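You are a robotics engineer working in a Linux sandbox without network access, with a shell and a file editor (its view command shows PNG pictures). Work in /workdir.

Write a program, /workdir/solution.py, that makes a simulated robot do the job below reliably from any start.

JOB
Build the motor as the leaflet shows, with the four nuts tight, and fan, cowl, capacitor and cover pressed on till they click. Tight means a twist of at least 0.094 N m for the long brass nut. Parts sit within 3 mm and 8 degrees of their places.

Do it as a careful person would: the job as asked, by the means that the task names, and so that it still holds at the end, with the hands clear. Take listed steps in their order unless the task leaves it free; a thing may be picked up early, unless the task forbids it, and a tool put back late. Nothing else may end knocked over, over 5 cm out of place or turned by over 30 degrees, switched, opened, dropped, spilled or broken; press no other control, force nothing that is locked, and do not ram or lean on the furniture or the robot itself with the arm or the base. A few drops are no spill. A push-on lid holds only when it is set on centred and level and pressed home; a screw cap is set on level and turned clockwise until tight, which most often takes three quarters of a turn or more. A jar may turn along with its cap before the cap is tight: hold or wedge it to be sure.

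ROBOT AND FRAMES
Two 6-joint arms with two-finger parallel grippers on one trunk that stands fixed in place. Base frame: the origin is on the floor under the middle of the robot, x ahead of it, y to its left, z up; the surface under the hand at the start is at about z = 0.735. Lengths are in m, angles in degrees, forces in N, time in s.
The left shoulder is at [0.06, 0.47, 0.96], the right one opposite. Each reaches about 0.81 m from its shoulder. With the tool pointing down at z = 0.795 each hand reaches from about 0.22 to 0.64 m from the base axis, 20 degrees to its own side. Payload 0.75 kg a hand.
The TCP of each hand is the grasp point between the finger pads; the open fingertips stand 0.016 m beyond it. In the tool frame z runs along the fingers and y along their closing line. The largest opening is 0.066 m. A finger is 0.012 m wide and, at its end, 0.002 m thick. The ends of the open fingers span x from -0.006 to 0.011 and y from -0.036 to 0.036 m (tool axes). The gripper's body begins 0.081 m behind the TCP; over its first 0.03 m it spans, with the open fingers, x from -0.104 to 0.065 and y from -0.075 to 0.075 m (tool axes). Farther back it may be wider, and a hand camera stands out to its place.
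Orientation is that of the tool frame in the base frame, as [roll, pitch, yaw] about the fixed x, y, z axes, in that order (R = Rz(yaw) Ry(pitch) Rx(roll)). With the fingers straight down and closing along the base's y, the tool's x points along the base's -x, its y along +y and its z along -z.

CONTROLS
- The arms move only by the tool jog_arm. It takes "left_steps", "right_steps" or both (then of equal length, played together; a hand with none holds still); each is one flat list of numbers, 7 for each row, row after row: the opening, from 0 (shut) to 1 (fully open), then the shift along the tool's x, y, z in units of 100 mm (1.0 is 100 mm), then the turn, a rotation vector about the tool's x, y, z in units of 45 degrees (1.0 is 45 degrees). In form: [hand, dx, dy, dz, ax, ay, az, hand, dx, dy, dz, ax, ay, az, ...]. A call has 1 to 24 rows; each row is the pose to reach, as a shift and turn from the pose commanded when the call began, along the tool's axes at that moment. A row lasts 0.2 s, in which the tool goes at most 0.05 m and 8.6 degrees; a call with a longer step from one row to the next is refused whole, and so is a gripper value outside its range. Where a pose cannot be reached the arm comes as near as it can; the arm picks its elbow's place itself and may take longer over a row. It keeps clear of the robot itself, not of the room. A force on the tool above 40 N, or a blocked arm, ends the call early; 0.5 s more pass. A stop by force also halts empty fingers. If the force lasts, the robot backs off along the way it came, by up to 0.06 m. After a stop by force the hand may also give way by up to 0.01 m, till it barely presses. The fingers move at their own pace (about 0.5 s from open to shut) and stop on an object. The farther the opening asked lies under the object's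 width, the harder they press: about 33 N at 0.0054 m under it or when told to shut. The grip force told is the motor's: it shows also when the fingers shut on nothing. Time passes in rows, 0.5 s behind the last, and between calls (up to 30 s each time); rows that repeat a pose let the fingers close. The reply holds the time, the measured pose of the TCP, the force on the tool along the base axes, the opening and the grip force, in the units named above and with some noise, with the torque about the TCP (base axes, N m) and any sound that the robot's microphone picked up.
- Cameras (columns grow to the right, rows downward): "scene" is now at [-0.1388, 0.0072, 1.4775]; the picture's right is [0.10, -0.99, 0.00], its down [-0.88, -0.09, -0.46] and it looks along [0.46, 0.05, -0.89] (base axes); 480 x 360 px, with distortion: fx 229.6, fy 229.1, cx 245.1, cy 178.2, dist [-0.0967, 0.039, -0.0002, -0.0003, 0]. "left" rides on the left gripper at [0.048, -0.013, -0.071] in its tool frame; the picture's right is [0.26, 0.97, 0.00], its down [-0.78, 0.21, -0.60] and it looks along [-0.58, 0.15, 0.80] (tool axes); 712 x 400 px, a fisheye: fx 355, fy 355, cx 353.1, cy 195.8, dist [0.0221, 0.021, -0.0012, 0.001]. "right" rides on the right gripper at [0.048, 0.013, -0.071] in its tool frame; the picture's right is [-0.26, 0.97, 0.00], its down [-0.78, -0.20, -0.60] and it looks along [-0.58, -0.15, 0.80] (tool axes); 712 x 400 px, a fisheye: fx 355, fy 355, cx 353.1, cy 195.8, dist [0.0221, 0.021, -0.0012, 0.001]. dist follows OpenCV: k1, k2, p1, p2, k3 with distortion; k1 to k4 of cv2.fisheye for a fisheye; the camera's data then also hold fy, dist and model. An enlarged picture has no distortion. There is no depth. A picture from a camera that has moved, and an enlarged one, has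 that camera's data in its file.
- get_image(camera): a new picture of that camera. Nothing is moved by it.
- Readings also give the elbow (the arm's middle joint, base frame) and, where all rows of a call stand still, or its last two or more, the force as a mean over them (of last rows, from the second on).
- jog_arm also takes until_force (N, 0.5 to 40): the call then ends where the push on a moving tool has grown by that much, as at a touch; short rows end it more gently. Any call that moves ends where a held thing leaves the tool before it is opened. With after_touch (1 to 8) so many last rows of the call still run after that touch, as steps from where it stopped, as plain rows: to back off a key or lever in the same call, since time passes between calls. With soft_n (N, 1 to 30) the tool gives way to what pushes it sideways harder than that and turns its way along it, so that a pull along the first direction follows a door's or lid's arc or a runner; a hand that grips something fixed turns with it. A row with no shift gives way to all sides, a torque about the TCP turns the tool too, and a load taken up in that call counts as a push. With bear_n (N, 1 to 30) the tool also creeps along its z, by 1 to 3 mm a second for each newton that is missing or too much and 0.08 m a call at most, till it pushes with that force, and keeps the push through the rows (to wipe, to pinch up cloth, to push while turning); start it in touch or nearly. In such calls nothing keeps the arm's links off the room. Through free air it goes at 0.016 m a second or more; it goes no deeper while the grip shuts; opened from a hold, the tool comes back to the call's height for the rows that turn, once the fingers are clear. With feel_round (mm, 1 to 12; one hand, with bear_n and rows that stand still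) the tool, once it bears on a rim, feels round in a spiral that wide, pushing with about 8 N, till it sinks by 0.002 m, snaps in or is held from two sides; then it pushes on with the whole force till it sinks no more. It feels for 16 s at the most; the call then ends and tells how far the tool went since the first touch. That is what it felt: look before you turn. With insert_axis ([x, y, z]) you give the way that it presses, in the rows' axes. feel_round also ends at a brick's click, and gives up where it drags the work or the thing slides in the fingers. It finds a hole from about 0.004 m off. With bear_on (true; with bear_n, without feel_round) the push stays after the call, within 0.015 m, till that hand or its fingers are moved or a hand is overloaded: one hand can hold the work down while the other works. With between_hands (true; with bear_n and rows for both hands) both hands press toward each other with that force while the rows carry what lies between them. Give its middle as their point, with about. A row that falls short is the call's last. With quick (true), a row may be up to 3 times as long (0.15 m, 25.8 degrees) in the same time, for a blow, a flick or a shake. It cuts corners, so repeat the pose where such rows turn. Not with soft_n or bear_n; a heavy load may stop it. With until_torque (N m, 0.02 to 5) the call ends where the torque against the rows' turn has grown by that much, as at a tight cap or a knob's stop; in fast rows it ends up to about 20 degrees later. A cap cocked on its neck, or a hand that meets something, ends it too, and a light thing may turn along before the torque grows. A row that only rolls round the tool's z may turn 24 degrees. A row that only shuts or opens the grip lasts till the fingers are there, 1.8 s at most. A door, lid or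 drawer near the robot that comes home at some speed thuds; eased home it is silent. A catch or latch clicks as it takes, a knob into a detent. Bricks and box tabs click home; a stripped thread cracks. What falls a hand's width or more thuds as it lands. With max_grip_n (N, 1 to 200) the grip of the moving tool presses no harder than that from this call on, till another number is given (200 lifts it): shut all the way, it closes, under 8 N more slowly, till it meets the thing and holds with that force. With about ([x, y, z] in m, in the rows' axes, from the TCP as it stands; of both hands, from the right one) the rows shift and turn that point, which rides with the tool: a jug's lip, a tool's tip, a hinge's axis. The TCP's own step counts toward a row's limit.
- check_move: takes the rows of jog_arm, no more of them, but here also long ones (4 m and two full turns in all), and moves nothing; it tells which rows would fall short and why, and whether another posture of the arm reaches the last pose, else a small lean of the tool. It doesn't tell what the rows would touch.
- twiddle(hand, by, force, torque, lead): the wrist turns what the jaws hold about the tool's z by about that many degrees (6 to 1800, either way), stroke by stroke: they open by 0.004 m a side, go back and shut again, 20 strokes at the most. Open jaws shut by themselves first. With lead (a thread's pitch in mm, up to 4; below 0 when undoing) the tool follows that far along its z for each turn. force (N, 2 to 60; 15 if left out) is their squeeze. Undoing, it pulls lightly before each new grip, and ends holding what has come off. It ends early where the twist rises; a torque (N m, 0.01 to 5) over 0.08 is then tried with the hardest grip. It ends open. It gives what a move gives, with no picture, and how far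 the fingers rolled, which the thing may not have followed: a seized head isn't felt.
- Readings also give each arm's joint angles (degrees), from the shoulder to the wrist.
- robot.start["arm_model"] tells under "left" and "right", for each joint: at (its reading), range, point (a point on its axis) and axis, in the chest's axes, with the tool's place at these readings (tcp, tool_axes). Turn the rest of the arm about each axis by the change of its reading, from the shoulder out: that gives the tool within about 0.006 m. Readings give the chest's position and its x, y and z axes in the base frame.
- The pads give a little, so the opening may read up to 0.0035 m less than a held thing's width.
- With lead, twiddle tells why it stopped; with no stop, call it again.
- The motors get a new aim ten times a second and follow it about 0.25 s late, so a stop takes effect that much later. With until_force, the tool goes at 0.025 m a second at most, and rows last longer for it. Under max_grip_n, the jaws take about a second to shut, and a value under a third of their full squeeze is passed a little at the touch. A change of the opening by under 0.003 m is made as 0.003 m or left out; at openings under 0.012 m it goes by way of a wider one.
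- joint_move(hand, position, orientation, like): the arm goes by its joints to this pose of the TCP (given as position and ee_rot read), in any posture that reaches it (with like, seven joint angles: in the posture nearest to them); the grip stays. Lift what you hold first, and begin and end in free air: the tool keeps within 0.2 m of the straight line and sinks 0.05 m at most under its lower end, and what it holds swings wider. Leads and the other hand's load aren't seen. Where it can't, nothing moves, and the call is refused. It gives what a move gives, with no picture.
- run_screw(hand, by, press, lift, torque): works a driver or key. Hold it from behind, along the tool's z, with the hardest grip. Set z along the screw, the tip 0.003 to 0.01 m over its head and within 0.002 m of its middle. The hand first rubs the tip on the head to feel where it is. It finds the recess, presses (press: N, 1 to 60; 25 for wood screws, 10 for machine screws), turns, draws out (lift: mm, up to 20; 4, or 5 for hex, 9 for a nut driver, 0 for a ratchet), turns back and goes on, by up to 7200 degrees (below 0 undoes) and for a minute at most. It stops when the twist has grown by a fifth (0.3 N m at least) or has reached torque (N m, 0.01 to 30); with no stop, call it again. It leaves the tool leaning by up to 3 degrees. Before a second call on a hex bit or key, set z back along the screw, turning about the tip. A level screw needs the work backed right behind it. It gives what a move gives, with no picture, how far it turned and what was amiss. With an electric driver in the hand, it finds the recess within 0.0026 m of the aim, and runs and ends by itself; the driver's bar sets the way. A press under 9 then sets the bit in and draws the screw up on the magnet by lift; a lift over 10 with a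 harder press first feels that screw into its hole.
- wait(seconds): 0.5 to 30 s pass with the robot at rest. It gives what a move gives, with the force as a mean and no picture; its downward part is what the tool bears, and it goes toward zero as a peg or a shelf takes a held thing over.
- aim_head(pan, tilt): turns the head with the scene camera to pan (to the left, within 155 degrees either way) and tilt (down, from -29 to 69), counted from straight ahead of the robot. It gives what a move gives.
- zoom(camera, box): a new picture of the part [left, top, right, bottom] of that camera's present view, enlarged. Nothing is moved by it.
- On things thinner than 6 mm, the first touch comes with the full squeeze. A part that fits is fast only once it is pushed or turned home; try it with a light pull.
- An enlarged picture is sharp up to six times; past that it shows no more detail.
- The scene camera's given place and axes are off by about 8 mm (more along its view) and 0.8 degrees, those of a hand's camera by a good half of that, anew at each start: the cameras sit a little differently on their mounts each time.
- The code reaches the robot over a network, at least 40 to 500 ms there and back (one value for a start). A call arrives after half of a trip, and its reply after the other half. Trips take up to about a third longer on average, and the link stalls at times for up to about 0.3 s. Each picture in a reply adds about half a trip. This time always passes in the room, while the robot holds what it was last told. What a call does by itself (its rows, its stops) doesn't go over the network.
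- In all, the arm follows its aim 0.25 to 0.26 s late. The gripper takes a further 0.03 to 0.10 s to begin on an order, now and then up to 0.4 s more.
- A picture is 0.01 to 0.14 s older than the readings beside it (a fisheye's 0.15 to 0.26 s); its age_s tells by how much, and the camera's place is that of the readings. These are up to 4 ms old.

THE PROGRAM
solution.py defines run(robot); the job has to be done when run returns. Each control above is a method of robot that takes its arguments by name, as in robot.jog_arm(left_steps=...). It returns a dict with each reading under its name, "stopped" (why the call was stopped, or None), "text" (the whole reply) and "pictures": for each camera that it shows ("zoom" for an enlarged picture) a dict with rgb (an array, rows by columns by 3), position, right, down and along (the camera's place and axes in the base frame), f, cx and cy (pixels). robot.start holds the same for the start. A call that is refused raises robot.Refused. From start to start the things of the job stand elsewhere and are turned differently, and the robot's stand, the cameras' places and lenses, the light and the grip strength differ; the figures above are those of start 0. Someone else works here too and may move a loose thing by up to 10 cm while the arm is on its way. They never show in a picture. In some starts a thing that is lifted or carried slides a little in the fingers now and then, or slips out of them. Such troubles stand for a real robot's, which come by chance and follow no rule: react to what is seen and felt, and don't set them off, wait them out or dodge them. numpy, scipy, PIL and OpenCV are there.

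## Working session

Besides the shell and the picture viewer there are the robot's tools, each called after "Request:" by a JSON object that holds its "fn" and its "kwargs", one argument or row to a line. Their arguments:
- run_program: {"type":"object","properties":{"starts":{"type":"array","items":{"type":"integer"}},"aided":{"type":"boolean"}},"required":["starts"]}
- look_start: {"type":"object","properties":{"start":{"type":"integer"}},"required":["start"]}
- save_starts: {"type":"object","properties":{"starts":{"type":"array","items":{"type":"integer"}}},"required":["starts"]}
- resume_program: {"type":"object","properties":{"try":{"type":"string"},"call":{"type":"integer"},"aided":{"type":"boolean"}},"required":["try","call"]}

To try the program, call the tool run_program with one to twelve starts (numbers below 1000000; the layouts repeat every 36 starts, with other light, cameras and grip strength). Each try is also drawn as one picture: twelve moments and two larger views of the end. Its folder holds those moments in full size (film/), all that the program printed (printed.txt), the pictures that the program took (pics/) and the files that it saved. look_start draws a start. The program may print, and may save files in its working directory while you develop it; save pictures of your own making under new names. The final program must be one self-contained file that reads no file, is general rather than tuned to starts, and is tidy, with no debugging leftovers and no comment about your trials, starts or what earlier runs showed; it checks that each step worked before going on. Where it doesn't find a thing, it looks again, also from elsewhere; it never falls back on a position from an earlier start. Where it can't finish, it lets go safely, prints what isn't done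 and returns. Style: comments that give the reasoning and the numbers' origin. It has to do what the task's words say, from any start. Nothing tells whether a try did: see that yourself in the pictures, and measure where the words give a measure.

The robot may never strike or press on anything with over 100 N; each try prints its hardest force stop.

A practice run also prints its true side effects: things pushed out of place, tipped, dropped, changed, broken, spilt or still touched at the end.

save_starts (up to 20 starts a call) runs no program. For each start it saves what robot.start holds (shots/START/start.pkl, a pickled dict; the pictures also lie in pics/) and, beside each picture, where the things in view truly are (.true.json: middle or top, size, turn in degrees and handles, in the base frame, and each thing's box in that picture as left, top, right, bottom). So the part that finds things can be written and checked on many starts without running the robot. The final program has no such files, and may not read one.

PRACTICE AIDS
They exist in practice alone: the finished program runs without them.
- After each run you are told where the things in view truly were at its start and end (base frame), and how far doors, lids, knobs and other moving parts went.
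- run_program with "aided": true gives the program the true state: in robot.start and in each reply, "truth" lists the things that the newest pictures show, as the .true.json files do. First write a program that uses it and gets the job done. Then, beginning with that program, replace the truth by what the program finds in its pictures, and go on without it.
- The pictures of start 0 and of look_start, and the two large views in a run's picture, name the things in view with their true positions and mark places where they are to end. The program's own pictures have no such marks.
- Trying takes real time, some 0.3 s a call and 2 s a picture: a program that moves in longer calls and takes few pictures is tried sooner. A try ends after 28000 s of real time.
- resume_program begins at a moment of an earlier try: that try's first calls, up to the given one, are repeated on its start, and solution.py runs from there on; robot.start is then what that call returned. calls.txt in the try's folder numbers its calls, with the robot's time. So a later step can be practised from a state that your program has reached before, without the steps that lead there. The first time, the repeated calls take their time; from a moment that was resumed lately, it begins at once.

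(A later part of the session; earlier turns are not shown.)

Request:
{"fn": "run_program", "kwargs": {
  "starts": [36,37,38,39,40,41,42,43,9,11,17,18],
  "aided": true
}}

```text
start 36: the program ran to its end; ended at 1408 s after 805 calls; force stops 0; side effects: none; picture: runs/019_start36/film.png
truly, at the start (base frame, m): wave spring middle [0.267, 0.21, 0.756], turned -90.0 degrees; small ball bearing middle [0.267, 0.27, 0.757], turned -90.0 degrees; small ball bearing middle [0.267, 0.33, 0.757], turned -90.0 degrees; small stator middle [0.416, 0.22, 0.783], turned 41.0 degrees; small rotor middle [0.416, 0.309, 0.81], turned 132.0 degrees; top end shield middle [0.224, 0.099, 0.759], turned -162.0 degrees; tie rod washer middle [0.262, -0.1, 0.756], turned -90.0 degrees; tie rod washer middle [0.262, -0.148, 0.756], turned -90.0 degrees; tie rod washer middle [0.262, -0.196, 0.756], turned -90.0 degrees; tie rod washer middle [0.262, -0.244, 0.756], turned -90.0 degrees; slinger ring middle [0.477, 0.33, 0.755], turned -90.0 degrees; long brass nut middle [0.312, 0.235, 0.756], turned -49.0 degrees; long brass nut middle [0.384, -0.2, 0.756], turned 6.0 degrees; long brass nut middle [0.493, -0.274, 0.756], turned 135.0 degrees; long brass nut middle [0.309, -0.303, 0.756], turned 55.0 degrees; cooling fan middle [0.544, -0.207, 0.754], turned -161.0 degrees
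truly, at the end (base frame, m): wave spring middle [0.392, 0.05, 0.79], turned -77.0 degrees; small ball bearing middle [0.392, 0.05, 0.794], turned -116.0 degrees; small ball bearing middle [0.267, 0.33, 0.757], turned -90.0 degrees; small stator middle [0.392, 0.05, 0.825], turned -12.0 degrees; small rotor middle [0.392, 0.05, 0.828], turned 102.0 degrees; top end shield middle [0.392, 0.05, 0.863], turned 0.0 degrees; tie rod washer middle [0.364, 0.022, 0.868], turned 162.0 degrees; tie rod washer middle [0.42, 0.078, 0.868], turned 151.0 degrees; tie rod washer middle [0.42, 0.022, 0.868], turned 165.0 degrees; slinger ring middle [0.477, 0.33, 0.755], turned -90.0 degrees; long brass nut middle [0.42, 0.078, 0.883], turned -75.0 degrees; long brass nut middle [0.384, -0.2, 0.756], turned 6.0 degrees; long brass nut middle [0.493, -0.274, 0.756], turned 135.0 degrees; long brass nut middle [0.309, -0.303, 0.756], turned 55.0 degrees; cooling fan middle [0.392, 0.05, 0.888], turned -153.0 degrees; fan cowl middle [0.392, 0.05, 0.884], turned 161.0 degrees
  t=409 no bearing is to be seen
  t=519 the left arm was stopped: out of reach
  t=530 the left arm was stopped: out of reach
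  t=541 the left arm was stopped: out of reach
FAILED upper bearing Trouble('the left arm was stopped: out of reach')
  t=996 the right arm was stopped: stopped in row 21 (right hand): the arm was blocked; the commanded pose is now the measured one
  t=1013 the left arm was stopped: out of reach
  t=1024 the left arm was stopped: out of reach
  t=1035 the left arm was stopped: out of reach
FAILED nuts Trouble('the left arm was stopped: out of reach')
  t=1039 no slinger ring is to be seen
  t=1046 the left arm was stopped: out of reach
  t=1056 the left arm was stopped: out of reach
  t=1067 the left arm was stopped: out of reach
FAILED slinger ring Trouble('the left arm was stopped: out of reach')
spri 233, bear 292, stat 350, roto 409, shie 609, wash 927, fan 1154, cowl 1236, cove 1320, capa 1398
calls 806 real 2358 cpu 239

start 37: the program ran to its end; ended at 3272 s after 1680 calls; force stops 0; side effects: none; picture: runs/019_start37/film.png
truly, at the start (base frame, m): wave spring middle [0.367, 0.21, 0.756], turned -90.0 degrees; small ball bearing middle [0.367, 0.27, 0.757], turned -90.0 degrees; small ball bearing middle [0.367, 0.33, 0.757], turned -90.0 degrees; small stator middle [0.356, 0.138, 0.783], turned -14.0 degrees; small rotor middle [0.518, 0.307, 0.81], turned 17.0 degrees; top end shield middle [0.636, 0.225, 0.759], turned 136.0 degrees; tie rod washer middle [0.362, -0.1, 0.756], turned -90.0 degrees; tie rod washer middle [0.362, -0.148, 0.756], turned -90.0 degrees; tie rod washer middle [0.362, -0.196, 0.756], turned -90.0 degrees; tie rod washer middle [0.362, -0.244, 0.756], turned -90.0 degrees; slinger ring middle [0.577, 0.33, 0.755], turned -90.0 degrees; long brass nut middle [0.393, -0.215, 0.756], turned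 -38.0 degrees; long brass nut middle [0.637, -0.24, 0.756], turned 98.0 degrees; long brass nut middle [0.337, -0.322, 0.756], turned 6.0 degrees; cooling fan middle [0.479, -0.167, 0.754], turned -153.0 degrees; fan cowl middle [0.611, 0.107, 0.763], turned -105.0 degrees
truly, at the end (base frame, m): wave spring middle [0.492, 0.052, 0.79], turned 22.0 degrees; small ball bearing middle [0.493, 0.052, 0.855], turned -44.0 degrees; small ball bearing middle [0.492, 0.052, 0.794], turned 120.0 degrees; small stator middle [0.492, 0.052, 0.825], turned -9.0 degrees; small rotor middle [0.492, 0.052, 0.828], turned -14.0 degrees; top end shield middle [0.492, 0.052, 0.863], turned 88.0 degrees; tie rod washer middle [0.521, 0.079, 0.868], turned -124.0 degrees; tie rod washer middle [0.463, 0.025, 0.868], turned -47.0 degrees; tie rod washer middle [0.465, 0.081, 0.868], turned -31.0 degrees; tie rod washer middle [0.519, 0.024, 0.868], turned -2.0 degrees; long brass nut middle [0.463, 0.025, 0.877], turned 12.0 degrees; long brass nut middle [0.521, 0.079, 0.877], turned 39.0 degrees; long brass nut middle [0.465, 0.081, 0.877], turned 103.0 degrees; cooling fan middle [0.492, 0.052, 0.888], turned -43.0 degrees; fan cowl middle [0.492, 0.052, 0.884], turned -100.0 degrees; white capacitor middle [0.493, 0.137, 0.787], turned 8.0 degrees
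  t=3129 the capacitor is stuck short of its place
  t=3159 the fingers missed the capacitor
  t=3255 the capacitor has not stayed in its place
  t=3266 the capacitor is not where it was
FAILED capacitor Trouble('the capacitor is not where it was')
spri 176, bear 247, stat 305, roto 362, bear 418, shie 476, wash 742, nuts 2391, ring 2457, fan 2558, cowl 2639, cove 2866
calls 1681 real 6596 cpu 422

start 38: the program ran to its end; ended at 3704 s after 2014 calls; force stops 0; side effects: none; picture: runs/019_start38/film.png
truly, at the start (base frame, m): wave spring middle [0.367, 0.21, 0.756], turned -90.0 degrees; small ball bearing middle [0.367, 0.27, 0.757], turned -90.0 degrees; small ball bearing middle [0.367, 0.33, 0.757], turned -90.0 degrees; small stator middle [0.512, 0.256, 0.783], turned 65.0 degrees; small rotor middle [0.601, 0.388, 0.81], turned -167.0 degrees; top end shield middle [0.658, 0.029, 0.755], turned -64.0 degrees; tie rod washer middle [0.362, -0.1, 0.756], turned -90.0 degrees; tie rod washer middle [0.362, -0.148, 0.756], turned -90.0 degrees; tie rod washer middle [0.362, -0.196, 0.756], turned -90.0 degrees; tie rod washer middle [0.362, -0.244, 0.756], turned -90.0 degrees; slinger ring middle [0.577, 0.33, 0.755], turned -90.0 degrees; long brass nut middle [0.624, 0.145, 0.756], turned 172.0 degrees; long brass nut middle [0.333, -0.018, 0.756], turned 48.0 degrees; long brass nut middle [0.452, -0.2, 0.756], turned -105.0 degrees; long brass nut middle [0.292, -0.123, 0.742], turned 64.0 degrees; cooling fan middle [0.59, -0.086, 0.754], turned -153.0 degrees
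truly, at the end (base frame, m): wave spring middle [0.493, 0.052, 0.79], turned -155.0 degrees; small ball bearing middle [0.44, 0.2, 0.751], turned -57.0 degrees; small ball bearing middle [0.493, 0.052, 0.847], turned -68.0 degrees; small stator middle [0.494, 0.052, 0.825], turned 34.0 degrees; small rotor middle [0.493, 0.052, 0.82], turned 154.0 degrees; top end shield middle [0.493, 0.051, 0.863], turned 179.0 degrees; tie rod washer middle [0.616, 0.082, 0.748], turned 7.0 degrees; tie rod washer middle [0.464, 0.023, 0.868], turned 149.0 degrees; tie rod washer middle [0.475, 0.109, 0.756], turned 174.0 degrees; tie rod washer middle [0.362, -0.244, 0.756], turned -90.0 degrees; slinger ring middle [0.577, 0.33, 0.755], turned -90.0 degrees; long brass nut middle [0.465, 0.024, 0.877], turned 55.0 degrees; long brass nut middle [0.521, 0.079, 0.877], turned 74.0 degrees; long brass nut middle [0.465, 0.08, 0.876], turned -11.0 degrees; long brass nut middle [0.521, 0.023, 0.876], turned -58.0 degrees; cooling fan middle [0.494, 0.052, 0.882], turned -166.0 degrees
  t=219 no bearing is to be seen
  t=336 the fingers missed the bearing
  t=402 no bearing is to be seen
  t=468 no bearing is to be seen
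FAILED lower bearing Trouble('no bearing is to be seen')
  t=1340 the washer has not stayed in its place
  t=1454 the fingers missed the washer
  t=1574 the fingers missed the washer
  t=1664 the fingers missed the washer
FAILED washers Trouble('the fingers missed the washer')
  t=3235 no slinger ring is to be seen
  t=3290 no slinger ring is to be seen
  t=3331 no slinger ring is to be seen
  t=3401 no slinger ring is to be seen
FAILED slinger ring Trouble('no slinger ring is to be seen')
  t=3602 the fan is stuck short of its place
  t=3683 the fingers missed the fan
time cap
spri 219, stat 519, roto 766, bear 846, shie 968, nuts 3235
calls 2015 real 6522 cpu 727

start 39: the program ran to its end; ended at 2551 s after 1305 calls; force stops 0; side effects: none; picture: runs/019_start39/film.png
truly, at the start (base frame, m): wave spring middle [0.317, 0.26, 0.756], turned -90.0 degrees; small ball bearing middle [0.317, 0.32, 0.757], turned -90.0 degrees; small ball bearing middle [0.317, 0.38, 0.757], turned -90.0 degrees; small stator middle [0.593, 0.017, 0.783], turned -117.0 degrees; small rotor middle [0.387, 0.474, 0.81], turned -90.0 degrees; top end shield middle [0.576, 0.138, 0.759], turned 92.0 degrees; tie rod washer middle [0.312, -0.05, 0.756], turned -90.0 degrees; tie rod washer middle [0.312, -0.098, 0.756], turned -90.0 degrees; tie rod washer middle [0.312, -0.146, 0.756], turned -90.0 degrees; tie rod washer middle [0.312, -0.194, 0.756], turned -90.0 degrees; slinger ring middle [0.527, 0.38, 0.755], turned -90.0 degrees; long brass nut middle [0.386, -0.018, 0.756], turned -151.0 degrees; long brass nut middle [0.52, -0.017, 0.756], turned -62.0 degrees; long brass nut middle [0.259, -0.16, 0.744], turned 103.0 degrees; long brass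 nut middle [0.328, -0.015, 0.756], turned -105.0 degrees; cooling fan middle [0.296, -0.278, 0.754], turned -138.0 degrees
truly, at the end (base frame, m): wave spring middle [0.442, 0.099, 0.79], turned 120.0 degrees; small ball bearing middle [0.443, 0.099, 0.794], turned -149.0 degrees; small ball bearing middle [0.443, 0.099, 0.855], turned -121.0 degrees; small stator middle [0.443, 0.099, 0.825], turned -56.0 degrees; small rotor middle [0.443, 0.099, 0.828], turned -136.0 degrees; top end shield middle [0.443, 0.099, 0.863], turned 90.0 degrees; tie rod washer middle [0.471, 0.127, 0.868], turned -114.0 degrees; tie rod washer middle [0.415, 0.071, 0.868], turned 149.0 degrees; tie rod washer middle [0.415, 0.127, 0.868], turned -128.0 degrees; tie rod washer middle [0.471, 0.072, 0.868], turned -172.0 degrees; slinger ring middle [0.527, 0.38, 0.755], turned -90.0 degrees; long brass nut middle [0.415, 0.071, 0.877], turned 158.0 degrees; long brass nut middle [0.52, -0.017, 0.756], turned -61.0 degrees; long brass nut middle [0.259, -0.16, 0.744], turned 103.0 degrees; long brass nut middle [0.471, 0.127, 0.877], turned -84.0 degrees; cooling fan middle [0.443, 0.099, 0.888], turned 5.0 degrees
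  t=432 no bearing is to be seen
  t=1601 the nut is not where it was
  t=1684 the nut is not where it was
  t=1791 the nut is not where it was
  t=1875 the nut is not where it was
FAILED nuts Trouble('the nut is not where it was')
  t=1881 no slinger ring is to be seen
  t=1968 no slinger ring is to be seen
  t=2043 no slinger ring is to be seen
  t=2135 no slinger ring is to be seen
FAILED slinger ring Trouble('no slinger ring is to be seen')
spri 211, bear 272, stat 358, roto 432, bear 570, shie 624, wash 891, fan 2258, cowl 2346, cove 2428, capa 2539
calls 1306 real 4383 cpu 270

start 40: the program ran to its end; ended at 3053 s after 1872 calls; force stops 0; side effects: none; picture: runs/019_start40/film.png
truly, at the start (base frame, m): wave spring middle [0.417, 0.16, 0.756], turned -90.0 degrees; small ball bearing middle [0.417, 0.22, 0.757], turned -90.0 degrees; small ball bearing middle [0.417, 0.28, 0.757], turned -90.0 degrees; small stator middle [0.66, 0.074, 0.783], turned 40.0 degrees; small rotor middle [0.639, 0.345, 0.81], turned 41.0 degrees; top end shield middle [0.532, 0.181, 0.759], turned -131.0 degrees; tie rod washer middle [0.412, -0.15, 0.756], turned -90.0 degrees; tie rod washer middle [0.412, -0.198, 0.756], turned -90.0 degrees; tie rod washer middle [0.412, -0.246, 0.756], turned -90.0 degrees; tie rod washer middle [0.412, -0.294, 0.756], turned -90.0 degrees; slinger ring middle [0.627, 0.28, 0.755], turned -90.0 degrees; long brass nut middle [0.382, 0.097, 0.756], turned 123.0 degrees; long brass nut middle [0.568, -0.214, 0.756], turned -14.0 degrees; long brass nut middle [0.639, -0.176, 0.756], turned 13.0 degrees; long brass nut middle [0.378, -0.367, 0.756], turned 161.0 degrees; cooling fan middle [0.385, -0.089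, 0.754], turned 55.0 degrees
truly, at the end (base frame, m): wave spring middle [0.547, -0.002, 0.79], turned -151.0 degrees; small ball bearing middle [0.417, 0.22, 0.757], turned -90.0 degrees; small ball bearing middle [0.547, -0.002, 0.794], turned 147.0 degrees; small stator middle [0.547, -0.002, 0.825], turned 91.0 degrees; small rotor middle [0.547, -0.002, 0.828], turned -43.0 degrees; top end shield middle [0.547, -0.002, 0.863], turned 179.0 degrees; tie rod washer middle [0.518, -0.03, 0.868], turned -46.0 degrees; tie rod washer middle [0.576, 0.025, 0.868], turned -60.0 degrees; tie rod washer middle [0.521, 0.029, 0.756], turned -84.0 degrees; tie rod washer middle [0.574, -0.031, 0.868], turned -23.0 degrees; slinger ring middle [0.627, 0.28, 0.755], turned -90.0 degrees; long brass nut middle [0.575, 0.026, 0.879], turned -93.0 degrees; long brass nut middle [0.424, 0.002, 0.756], turned -15.0 degrees; long brass nut middle [0.378, -0.367, 0.756], turned 161.0 degrees; cooling fan middle [0.547, -0.002, 0.888], turned 46.0 degrees; fan cowl middle [0.547, -0.002, 0.884], turned 103.0 degrees
  t=228 the fingers missed the bearing
  t=299 no bearing is to be seen
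  t=605 the fingers missed the bearing
  t=684 no bearing is to be seen
  t=748 no bearing is to be seen
  t=814 no bearing is to be seen
FAILED upper bearing Trouble('no bearing is to be seen')
  t=916 the washer has shifted in the fingers
  t=931 the washer has shifted in the fingers
  t=1893 the nut does not go in
  t=2036 the nut does not go in
  t=2259 the nut does not go in
  t=2400 the nut does not go in
FAILED nuts Trouble('the nut does not go in')
  t=2429 no slinger ring is to be seen
  t=2485 no slinger ring is to be seen
  t=2537 no slinger ring is to be seen
  t=2596 no slinger ring is to be seen
FAILED slinger ring Trouble('no slinger ring is to be seen')
spri 171, bear 407, stat 504, roto 573, shie 875, wash 1487, fan 2712, cowl 2793, cove 2886, capa 3043
calls 1873 real 5140 cpu 583

start 41: the program ran to its end; ended at 3701 s after 1552 calls; force stops 0; side effects: mo nut2 is still touched; picture: runs/019_start41/film.png
truly, at the start (base frame, m): wave spring middle [0.417, 0.11, 0.756], turned -90.0 degrees; small ball bearing middle [0.417, 0.17, 0.757], turned -90.0 degrees; small ball bearing middle [0.417, 0.23, 0.757], turned -90.0 degrees; small stator middle [0.401, 0.052, 0.783], turned -174.0 degrees; small rotor middle [0.638, 0.321, 0.81], turned 45.0 degrees; top end shield middle [0.682, 0.151, 0.759], turned 107.0 degrees; tie rod washer middle [0.412, -0.2, 0.756], turned -90.0 degrees; tie rod washer middle [0.412, -0.248, 0.756], turned -90.0 degrees; tie rod washer middle [0.412, -0.296, 0.756], turned -90.0 degrees; tie rod washer middle [0.412, -0.344, 0.756], turned -90.0 degrees; slinger ring middle [0.627, 0.23, 0.755], turned -90.0 degrees; long brass nut middle [0.666, -0.093, 0.756], turned 40.0 degrees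; long brass nut middle [0.533, 0.068, 0.756], turned -24.0 degrees; long brass nut middle [0.351, -0.277, 0.741], turned 66.0 degrees; long brass nut middle [0.446, -0.267, 0.756], turned 135.0 degrees; cooling fan middle [0.407, -0.071, 0.754], turned -42.0 degrees
truly, at the end (base frame, m): wave spring middle [0.546, -0.049, 0.79], turned 7.0 degrees; small ball bearing middle [0.412, 0.161, 0.758], turned -79.0 degrees; small ball bearing middle [0.546, -0.049, 0.847], turned 148.0 degrees; small stator middle [0.546, -0.049, 0.825], turned 156.0 degrees; small rotor middle [0.546, -0.049, 0.82], turned -47.0 degrees; top end shield middle [0.546, -0.05, 0.863], turned 91.0 degrees; tie rod washer middle [0.573, -0.021, 0.868], turned -44.0 degrees; tie rod washer middle [0.518, -0.078, 0.868], turned -44.0 degrees; tie rod washer middle [0.412, -0.296, 0.756], turned -90.0 degrees; tie rod washer middle [0.517, -0.022, 0.868], turned 130.0 degrees; slinger ring middle [0.627, 0.23, 0.755], turned -90.0 degrees; long brass nut middle [0.533, 0.068, 0.756], turned -24.0 degrees; long brass nut middle [0.511, -0.076, 0.913], turned -112.0 degrees; long brass nut middle [0.573, -0.021, 0.879], turned 97.0 degrees; cooling fan middle [0.407, -0.071, 0.754], turned -41.0 degrees; fan cowl middle [0.489, -0.416, 0.763], turned -95.0 degrees
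  t=364 the fingers missed the bearing
  t=518 the bearing is not where it was
  t=671 the fingers missed the bearing
  t=854 the fingers missed the bearing
FAILED lower bearing Trouble('the fingers missed the bearing')
  t=1291 no bearing is to be seen
  t=1529 something is in the right hand's way
  t=1820 the bearing has not stayed in its place
  t=1934 no bearing is to be seen
FAILED upper bearing Trouble('no bearing is to be seen')
  t=2280 something is in the left hand's way
  t=2426 the washer is not where it was
  t=2552 no washer is to be had
  t=2694 the washer is not where it was
FAILED washers Trouble('the washer is not where it was')
  t=3013 the nut has shifted in the fingers
  t=3201 the nut does not go in
  t=3534 the nut does not go in
time cap
spri 295, stat 923, roto 1291, shie 2022
calls 1553 real 5644 cpu 915

start 42: the program ran to its end; ended at 769 s after 393 calls; force stops 0; side effects: none; picture: runs/019_start42/film.png
truly, at the start (base frame, m): wave spring middle [0.367, 0.16, 0.756], turned -90.0 degrees; small ball bearing middle [0.367, 0.22, 0.757], turned -90.0 degrees; small ball bearing middle [0.367, 0.28, 0.757], turned -90.0 degrees; small stator middle [0.665, 0.012, 0.779], turned 87.0 degrees; small rotor middle [0.63, 0.361, 0.81], turned -176.0 degrees; top end shield middle [0.632, 0.18, 0.759], turned -56.0 degrees; tie rod washer middle [0.362, -0.15, 0.756], turned -90.0 degrees; tie rod washer middle [0.362, -0.198, 0.756], turned -90.0 degrees; tie rod washer middle [0.362, -0.246, 0.756], turned -90.0 degrees; tie rod washer middle [0.362, -0.294, 0.756], turned -90.0 degrees; slinger ring middle [0.577, 0.28, 0.755], turned -90.0 degrees; long brass nut middle [0.335, -0.026, 0.756], turned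 38.0 degrees; long brass nut middle [0.294, -0.064, 0.741], turned 132.0 degrees; long brass nut middle [0.636, -0.219, 0.756], turned 172.0 degrees; cooling fan middle [0.531, -0.262, 0.754], turned -110.0 degrees; fan cowl middle [0.427, -0.362, 0.763], turned -68.0 degrees
truly, at the end (base frame, m): wave spring middle [0.491, 0.0, 0.79], turned 32.0 degrees; small ball bearing middle [0.367, 0.22, 0.757], turned -90.0 degrees; small ball bearing middle [0.492, 0.0, 0.795], turned 15.0 degrees; small stator middle [0.421, 0.291, 0.777], turned -16.0 degrees; small rotor middle [0.63, 0.361, 0.81], turned -176.0 degrees; top end shield middle [0.632, 0.181, 0.759], turned -56.0 degrees; tie rod washer middle [0.362, -0.15, 0.756], turned -90.0 degrees; tie rod washer middle [0.362, -0.198, 0.756], turned -90.0 degrees; tie rod washer middle [0.362, -0.246, 0.756], turned -90.0 degrees; tie rod washer middle [0.362, -0.294, 0.756], turned -90.0 degrees; slinger ring middle [0.577, 0.28, 0.755], turned -90.0 degrees; long brass nut middle [0.335, -0.026, 0.756], turned 38.0 degrees; long brass nut middle [0.294, -0.064, 0.741], turned 132.0 degrees; cooling fan middle [0.531, -0.262, 0.754], turned -110.0 degrees; fan cowl middle [0.427, -0.362, 0.763], turned -68.0 degrees; white capacitor middle [0.492, 0.072, 0.781], turned 53.0 degrees
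  t=374 the stator has shifted in the fingers
  t=391 something is in the left hand's way
  t=400 the stator has slipped out of the fingers
  t=500 no stator is to be had
FAILED stator Trouble('no stator is to be had')
spri 205, bear 298, cove 640, capa 759
calls 394 real 1456 cpu 207

start 43: the program ran to its end; ended at 3718 s after 1423 calls; force stops 0; side effects: none; picture: runs/019_start43/film.png
truly, at the start (base frame, m): wave spring middle [0.417, 0.11, 0.756], turned -90.0 degrees; small ball bearing middle [0.417, 0.17, 0.757], turned -90.0 degrees; small ball bearing middle [0.417, 0.23, 0.757], turned -90.0 degrees; small stator middle [0.408, 0.025, 0.783], turned -6.0 degrees; small rotor middle [0.53, 0.26, 0.81], turned -84.0 degrees; top end shield middle [0.691, 0.302, 0.759], turned -122.0 degrees; tie rod washer middle [0.412, -0.2, 0.756], turned -90.0 degrees; tie rod washer middle [0.412, -0.248, 0.756], turned -90.0 degrees; tie rod washer middle [0.412, -0.296, 0.756], turned -90.0 degrees; tie rod washer middle [0.412, -0.344, 0.756], turned -90.0 degrees; slinger ring middle [0.627, 0.23, 0.755], turned -90.0 degrees; long brass nut middle [0.491, 0.108, 0.756], turned -147.0 degrees; long brass nut middle [0.408, -0.043, 0.756], turned -44.0 degrees; long brass nut middle [0.37, -0.105, 0.756], turned -180.0 degrees; cooling fan middle [0.67, -0.181, 0.754], turned -117.0 degrees; fan cowl middle [0.62, -0.308, 0.763], turned 143.0 degrees
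truly, at the end (base frame, m): wave spring middle [0.542, -0.05, 0.79], turned -143.0 degrees; small ball bearing middle [0.417, 0.17, 0.757], turned -90.0 degrees; small ball bearing middle [0.543, -0.05, 0.847], turned 150.0 degrees; small stator middle [0.542, -0.05, 0.825], turned -88.0 degrees; small rotor middle [0.542, -0.05, 0.82], turned -32.0 degrees; top end shield middle [0.542, -0.05, 0.863], turned -180.0 degrees; tie rod washer middle [0.577, 0.016, 0.756], turned 172.0 degrees; tie rod washer middle [0.514, -0.078, 0.868], turned -74.0 degrees; tie rod washer middle [0.6, -0.029, 0.748], turned 58.0 degrees; tie rod washer middle [0.57, -0.022, 0.868], turned -22.0 degrees; slinger ring middle [0.627, 0.23, 0.755], turned -90.0 degrees; long brass nut middle [0.491, 0.108, 0.756], turned -147.0 degrees; long brass nut middle [0.626, -0.079, 0.756], turned -51.0 degrees; long brass nut middle [0.408, -0.043, 0.756], turned -44.0 degrees; long brass nut middle [0.37, -0.105, 0.756], turned -180.0 degrees; cooling fan middle [0.67, -0.181, 0.754], turned -117.0 degrees
  t=255 no bearing is to be seen
  t=348 no bearing is to be seen
  t=418 no bearing is to be seen
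  t=512 no bearing is to be seen
FAILED lower bearing Trouble('no bearing is to be seen')
  t=522 the stator is not where it was
  t=1288 the bearing has not stayed in its place
  t=1415 the bearing is not where it was
  t=1550 the bearing is not where it was
  t=1649 the bearing is not where it was
FAILED upper bearing Trouble('the bearing is not where it was')
  t=2073 the washer has not stayed in its place
  t=2236 the washer has slipped out of the fingers
  t=2828 the washer has not stayed in its place
  t=3223 the fingers missed the washer
  t=3436 no washer is to be had
time cap
spri 255, stat 692, roto 1016, shie 1769
calls 1424 real 4937 cpu 991

start 9: the program ran to its end; ended at 3702 s after 1896 calls; force stops 0; side effects: mo fan is still touched; picture: runs/019_start9/film.png
truly, at the start (base frame, m): wave spring middle [0.417, 0.11, 0.756], turned -90.0 degrees; small ball bearing middle [0.417, 0.17, 0.757], turned -90.0 degrees; small ball bearing middle [0.417, 0.23, 0.757], turned -90.0 degrees; small stator middle [0.691, 0.046, 0.783], turned 91.0 degrees; small rotor middle [0.448, 0.304, 0.81], turned 59.0 degrees; top end shield middle [0.566, 0.128, 0.759], turned 120.0 degrees; tie rod washer middle [0.412, -0.2, 0.756], turned -90.0 degrees; tie rod washer middle [0.412, -0.248, 0.756], turned -90.0 degrees; tie rod washer middle [0.412, -0.296, 0.756], turned -90.0 degrees; tie rod washer middle [0.412, -0.344, 0.756], turned -90.0 degrees; slinger ring middle [0.627, 0.23, 0.755], turned -90.0 degrees; long brass nut middle [0.69, -0.337, 0.756], turned 32.0 degrees; long brass nut middle [0.531, -0.191, 0.756], turned 136.0 degrees; long brass nut middle [0.415, -0.138, 0.756], turned 170.0 degrees; long brass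 nut middle [0.497, -0.174, 0.756], turned 95.0 degrees; cooling fan middle [0.666, -0.148, 0.754], turned 55.0 degrees
truly, at the end (base frame, m): wave spring middle [0.546, -0.055, 0.79], turned -154.0 degrees; small ball bearing middle [0.546, -0.054, 0.794], turned 168.0 degrees; small ball bearing middle [0.424, 0.234, 0.758], turned -82.0 degrees; small stator middle [0.546, -0.054, 0.825], turned 41.0 degrees; small rotor middle [0.546, -0.054, 0.828], turned 117.0 degrees; top end shield middle [0.546, -0.054, 0.867], turned 86.0 degrees; tie rod washer middle [0.607, -0.014, 0.748], turned -145.0 degrees; tie rod washer middle [0.577, -0.028, 0.866], turned -40.0 degrees; tie rod washer middle [0.516, -0.079, 0.878], turned -77.0 degrees; tie rod washer middle [0.521, -0.023, 0.872], turned 123.0 degrees; slinger ring middle [0.627, 0.23, 0.755], turned -90.0 degrees; long brass nut middle [0.576, -0.028, 0.877], turned 35.0 degrees; long brass nut middle [0.4, 0.036, 0.756], turned 152.0 degrees; long brass nut middle [0.415, -0.138, 0.756], turned 170.0 degrees; long brass nut middle [0.42, -0.007, 0.756], turned 47.0 degrees; cooling fan middle [0.539, -0.046, 0.928], turned 63.0 degrees
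  t=215 no bearing is to be seen
  t=381 the fingers missed the bearing
  t=728 no bearing is to be seen
  t=859 the fingers missed the bearing
  t=960 no bearing is to be seen
  t=1080 no bearing is to be seen
FAILED upper bearing Trouble('no bearing is to be seen')
  t=1475 the washer has not stayed in its place
  t=1629 the fingers missed the washer
  t=1940 the bearing is not where it was
  t=2060 no washer is to be seen
  t=2184 the washer has slipped out of the fingers
  t=2273 no washer is to be had
FAILED washers Trouble('no washer is to be had')
  t=2729 the nut has shifted in the fingers
  t=2902 the nut does not go in
  t=3064 the nut has shifted in the fingers
  t=3240 the nut does not go in
FAILED nuts Trouble('the nut does not go in')
  t=3270 no slinger ring is to be seen
  t=3334 no slinger ring is to be seen
  t=3405 no slinger ring is to be seen
  t=3474 no slinger ring is to be seen
FAILED slinger ring Trouble('no slinger ring is to be seen')
time cap
spri 215, bear 546, stat 638, roto 728, shie 1223
calls 1897 real 6632 cpu 885

start 11: the program ran to its end; ended at 3700 s after 1593 calls; force stops 0; side effects: none; picture: runs/019_start11/film.png
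truly, at the start (base frame, m): wave spring middle [0.317, 0.21, 0.756], turned -90.0 degrees; small ball bearing middle [0.317, 0.27, 0.757], turned -90.0 degrees; small ball bearing middle [0.317, 0.33, 0.757], turned -90.0 degrees; small stator middle [0.521, 0.22, 0.783], turned -53.0 degrees; small rotor middle [0.316, 0.416, 0.81], turned -98.0 degrees; top end shield middle [0.571, 0.111, 0.759], turned 105.0 degrees; tie rod washer middle [0.312, -0.1, 0.756], turned -90.0 degrees; tie rod washer middle [0.312, -0.148, 0.756], turned -90.0 degrees; tie rod washer middle [0.312, -0.196, 0.756], turned -90.0 degrees; tie rod washer middle [0.312, -0.244, 0.756], turned -90.0 degrees; slinger ring middle [0.527, 0.33, 0.755], turned -90.0 degrees; long brass nut middle [0.308, 0.094, 0.756], turned -168.0 degrees; long brass nut middle [0.242, -0.326, 0.742], turned 118.0 degrees; long brass nut middle [0.376, -0.304, 0.756], turned -66.0 degrees; cooling fan middle [0.569, -0.133, 0.754], turned -179.0 degrees; fan cowl middle [0.566, -0.27, 0.763], turned -122.0 degrees
truly, at the end (base frame, m): wave spring middle [0.443, 0.049, 0.79], turned -69.0 degrees; small ball bearing middle [0.444, 0.05, 0.847], turned -153.0 degrees; small ball bearing middle [0.445, 0.029, 0.86], turned 177.0 degrees; small stator middle [0.444, 0.048, 0.826], turned -39.0 degrees; small rotor middle [0.444, 0.049, 0.82], turned -146.0 degrees; top end shield middle [0.443, 0.049, 0.871], turned 90.0 degrees; tie rod washer middle [0.472, 0.078, 0.868], turned 85.0 degrees; tie rod washer middle [0.312, -0.148, 0.756], turned -90.0 degrees; tie rod washer middle [0.312, -0.196, 0.756], turned -90.0 degrees; tie rod washer middle [0.312, -0.244, 0.756], turned -90.0 degrees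; slinger ring middle [0.527, 0.33, 0.755], turned -90.0 degrees; long brass nut middle [0.471, 0.077, 0.878], turned 144.0 degrees; long brass nut middle [0.242, -0.326, 0.742], turned 118.0 degrees; long brass nut middle [0.322, -0.011, 0.756], turned -90.0 degrees; long brass nut middle [0.55, 0.005, 0.756], turned 113.0 degrees; cooling fan middle [0.569, -0.133, 0.754], turned -179.0 degrees
  t=262 no bearing is to be seen
  t=363 no bearing is to be seen
  t=462 no bearing is to be seen
  t=570 no bearing is to be seen
FAILED lower bearing Trouble('no bearing is to be seen')
  t=1217 the bearing has not stayed in its place
  t=1636 the top end shield has shifted in the fingers
  t=2141 the washer is stuck short of its place
  t=2280 something is in the left hand's way
  t=2488 the washer is stuck short of its place
  t=2673 the fingers missed the washer
FAILED washers Trouble('the fingers missed the washer')
  t=2713 the nut has slipped out of the fingers
  t=3152 the nut has shifted in the fingers
  t=3212 the nut has shifted in the fingers
  t=3413 the nut has shifted in the fingers
  t=3420 the nut has shifted in the fingers
FAILED nuts Trouble('the nut has shifted in the fingers')
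  t=3456 no slinger ring is to be seen
  t=3544 no slinger ring is to be seen
  t=3674 no slinger ring is to be seen
time cap
spri 262, stat 628, roto 956, bear 1569, shie 1984
calls 1594 real 5339 cpu 825

start 17: the program ran to its end; ended at 2382 s after 899 calls; force stops 0; side effects: none; picture: runs/019_start17/film.png
truly, at the start (base frame, m): wave spring middle [0.317, 0.21, 0.756], turned -90.0 degrees; small ball bearing middle [0.317, 0.27, 0.757], turned -90.0 degrees; small ball bearing middle [0.317, 0.33, 0.757], turned -90.0 degrees; small stator middle [0.594, 0.352, 0.783], turned -148.0 degrees; small rotor middle [0.473, 0.319, 0.81], turned -11.0 degrees; top end shield middle [0.616, 0.058, 0.752], turned 6.0 degrees; tie rod washer middle [0.312, -0.1, 0.756], turned -90.0 degrees; tie rod washer middle [0.312, -0.148, 0.756], turned -90.0 degrees; tie rod washer middle [0.312, -0.196, 0.756], turned -90.0 degrees; tie rod washer middle [0.312, -0.244, 0.756], turned -90.0 degrees; long brass nut middle [0.301, 0.065, 0.756], turned 148.0 degrees; long brass nut middle [0.501, -0.15, 0.756], turned -28.0 degrees; long brass nut middle [0.552, -0.278, 0.756], turned -26.0 degrees; long brass nut middle [0.394, -0.212, 0.756], turned -101.0 degrees; cooling fan middle [0.399, 0.228, 0.754], turned 22.0 degrees; fan cowl middle [0.307, -0.323, 0.763], turned -56.0 degrees
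truly, at the end (base frame, m): wave spring middle [0.442, 0.05, 0.79], turned -55.0 degrees; small ball bearing middle [0.317, 0.27, 0.757], turned -90.0 degrees; small ball bearing middle [0.317, 0.33, 0.757], turned -90.0 degrees; small stator middle [0.442, 0.05, 0.825], turned 136.0 degrees; small rotor middle [0.442, 0.05, 0.82], turned -42.0 degrees; top end shield middle [0.469, -0.073, 0.759], turned -163.0 degrees; tie rod washer middle [0.312, -0.1, 0.756], turned -90.0 degrees; tie rod washer middle [0.312, -0.148, 0.756], turned -90.0 degrees; tie rod washer middle [0.312, -0.196, 0.756], turned -90.0 degrees; tie rod washer middle [0.312, -0.244, 0.756], turned -90.0 degrees; long brass nut middle [0.301, 0.065, 0.756], turned 148.0 degrees; long brass nut middle [0.501, -0.15, 0.756], turned -28.0 degrees; long brass nut middle [0.394, -0.212, 0.756], turned -101.0 degrees; cooling fan middle [0.494, 0.201, 0.754], turned 19.0 degrees; fan cowl middle [0.307, -0.323, 0.763], turned -56.0 degrees; white capacitor middle [0.442, 0.122, 0.781], turned -139.0 degrees
  t=304 the top end shield has slipped out of the fingers
  t=442 the fingers missed the bearing
  t=555 no bearing is to be seen
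  t=683 the fingers missed the bearing
FAILED lower bearing Trouble('the fingers missed the bearing')
  t=708 the stator has slipped out of the fingers
  t=1153 the rotor has not stayed in its place
  t=1374 no rotor is to be seen
  t=1622 no rotor is to be seen
  t=1835 no rotor is to be seen
FAILED rotor Trouble('no rotor is to be seen')
  t=2028 the capacitor has slipped out of the fingers
spri 258, stat 892, cove 1961, capa 2373
calls 900 real 3711 cpu 959

start 18: the program ran to its end; ended at 1472 s after 722 calls; force stops 0; side effects: none; picture: runs/019_start18/film.png
truly, at the start (base frame, m): wave spring middle [0.317, 0.16, 0.756], turned -90.0 degrees; small ball bearing middle [0.317, 0.22, 0.757], turned -90.0 degrees; small ball bearing middle [0.317, 0.28, 0.757], turned -90.0 degrees; small stator middle [0.616, -0.085, 0.779], turned -96.0 degrees; small rotor middle [0.58, 0.291, 0.81], turned 180.0 degrees; top end shield middle [0.293, 0.09, 0.759], turned -99.0 degrees; tie rod washer middle [0.312, -0.15, 0.756], turned -90.0 degrees; tie rod washer middle [0.312, -0.198, 0.756], turned -90.0 degrees; tie rod washer middle [0.312, -0.246, 0.756], turned -90.0 degrees; tie rod washer middle [0.312, -0.294, 0.756], turned -90.0 degrees; slinger ring middle [0.527, 0.28, 0.755], turned -90.0 degrees; long brass nut middle [0.532, -0.116, 0.756], turned -114.0 degrees; long brass nut middle [0.536, -0.17, 0.756], turned -30.0 degrees; long brass nut middle [0.529, 0.021, 0.756], turned 13.0 degrees; long brass nut middle [0.358, -0.326, 0.756], turned -105.0 degrees; cooling fan middle [0.445, -0.224, 0.754], turned -138.0 degrees
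truly, at the end (base frame, m): wave spring middle [0.442, 0.001, 0.79], turned 31.0 degrees; small ball bearing middle [0.317, 0.22, 0.757], turned -90.0 degrees; small ball bearing middle [0.442, 0.0, 0.799], turned 169.0 degrees; small stator middle [0.442, 0.0, 0.825], turned -127.0 degrees; small rotor middle [0.535, -0.024, 0.762], turned -132.0 degrees; top end shield middle [0.293, 0.09, 0.759], turned -99.0 degrees; tie rod washer middle [0.312, -0.15, 0.756], turned -90.0 degrees; tie rod washer middle [0.312, -0.198, 0.756], turned -90.0 degrees; tie rod washer middle [0.312, -0.246, 0.756], turned -90.0 degrees; tie rod washer middle [0.312, -0.294, 0.756], turned -90.0 degrees; slinger ring middle [0.527, 0.28, 0.755], turned -90.0 degrees; long brass nut middle [0.532, -0.116, 0.756], turned -114.0 degrees; long brass nut middle [0.529, 0.021, 0.756], turned 13.0 degrees; long brass nut middle [0.358, -0.326, 0.756], turned -105.0 degrees; cooling fan middle [0.445, -0.224, 0.754], turned -138.0 degrees; fan cowl middle [0.294, -0.077, 0.763], turned -83.0 degrees
  t=244 no bearing is to be seen
  t=392 the fingers missed the bearing
  t=472 no bearing is to be seen
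  t=671 the bearing is stuck short of its place
FAILED lower bearing Trouble('the bearing is stuck short of its place')
  t=819 the rotor has shifted in the fingers
  t=894 the rotor has shifted in the fingers
  t=1003 the rotor is not where it was
  t=1187 the rotor has shifted in the fingers
FAILED rotor Trouble('the rotor has shifted in the fingers')
spri 244, stat 761, cove 1292, capa 1462
calls 723 real 2405 cpu 344
```

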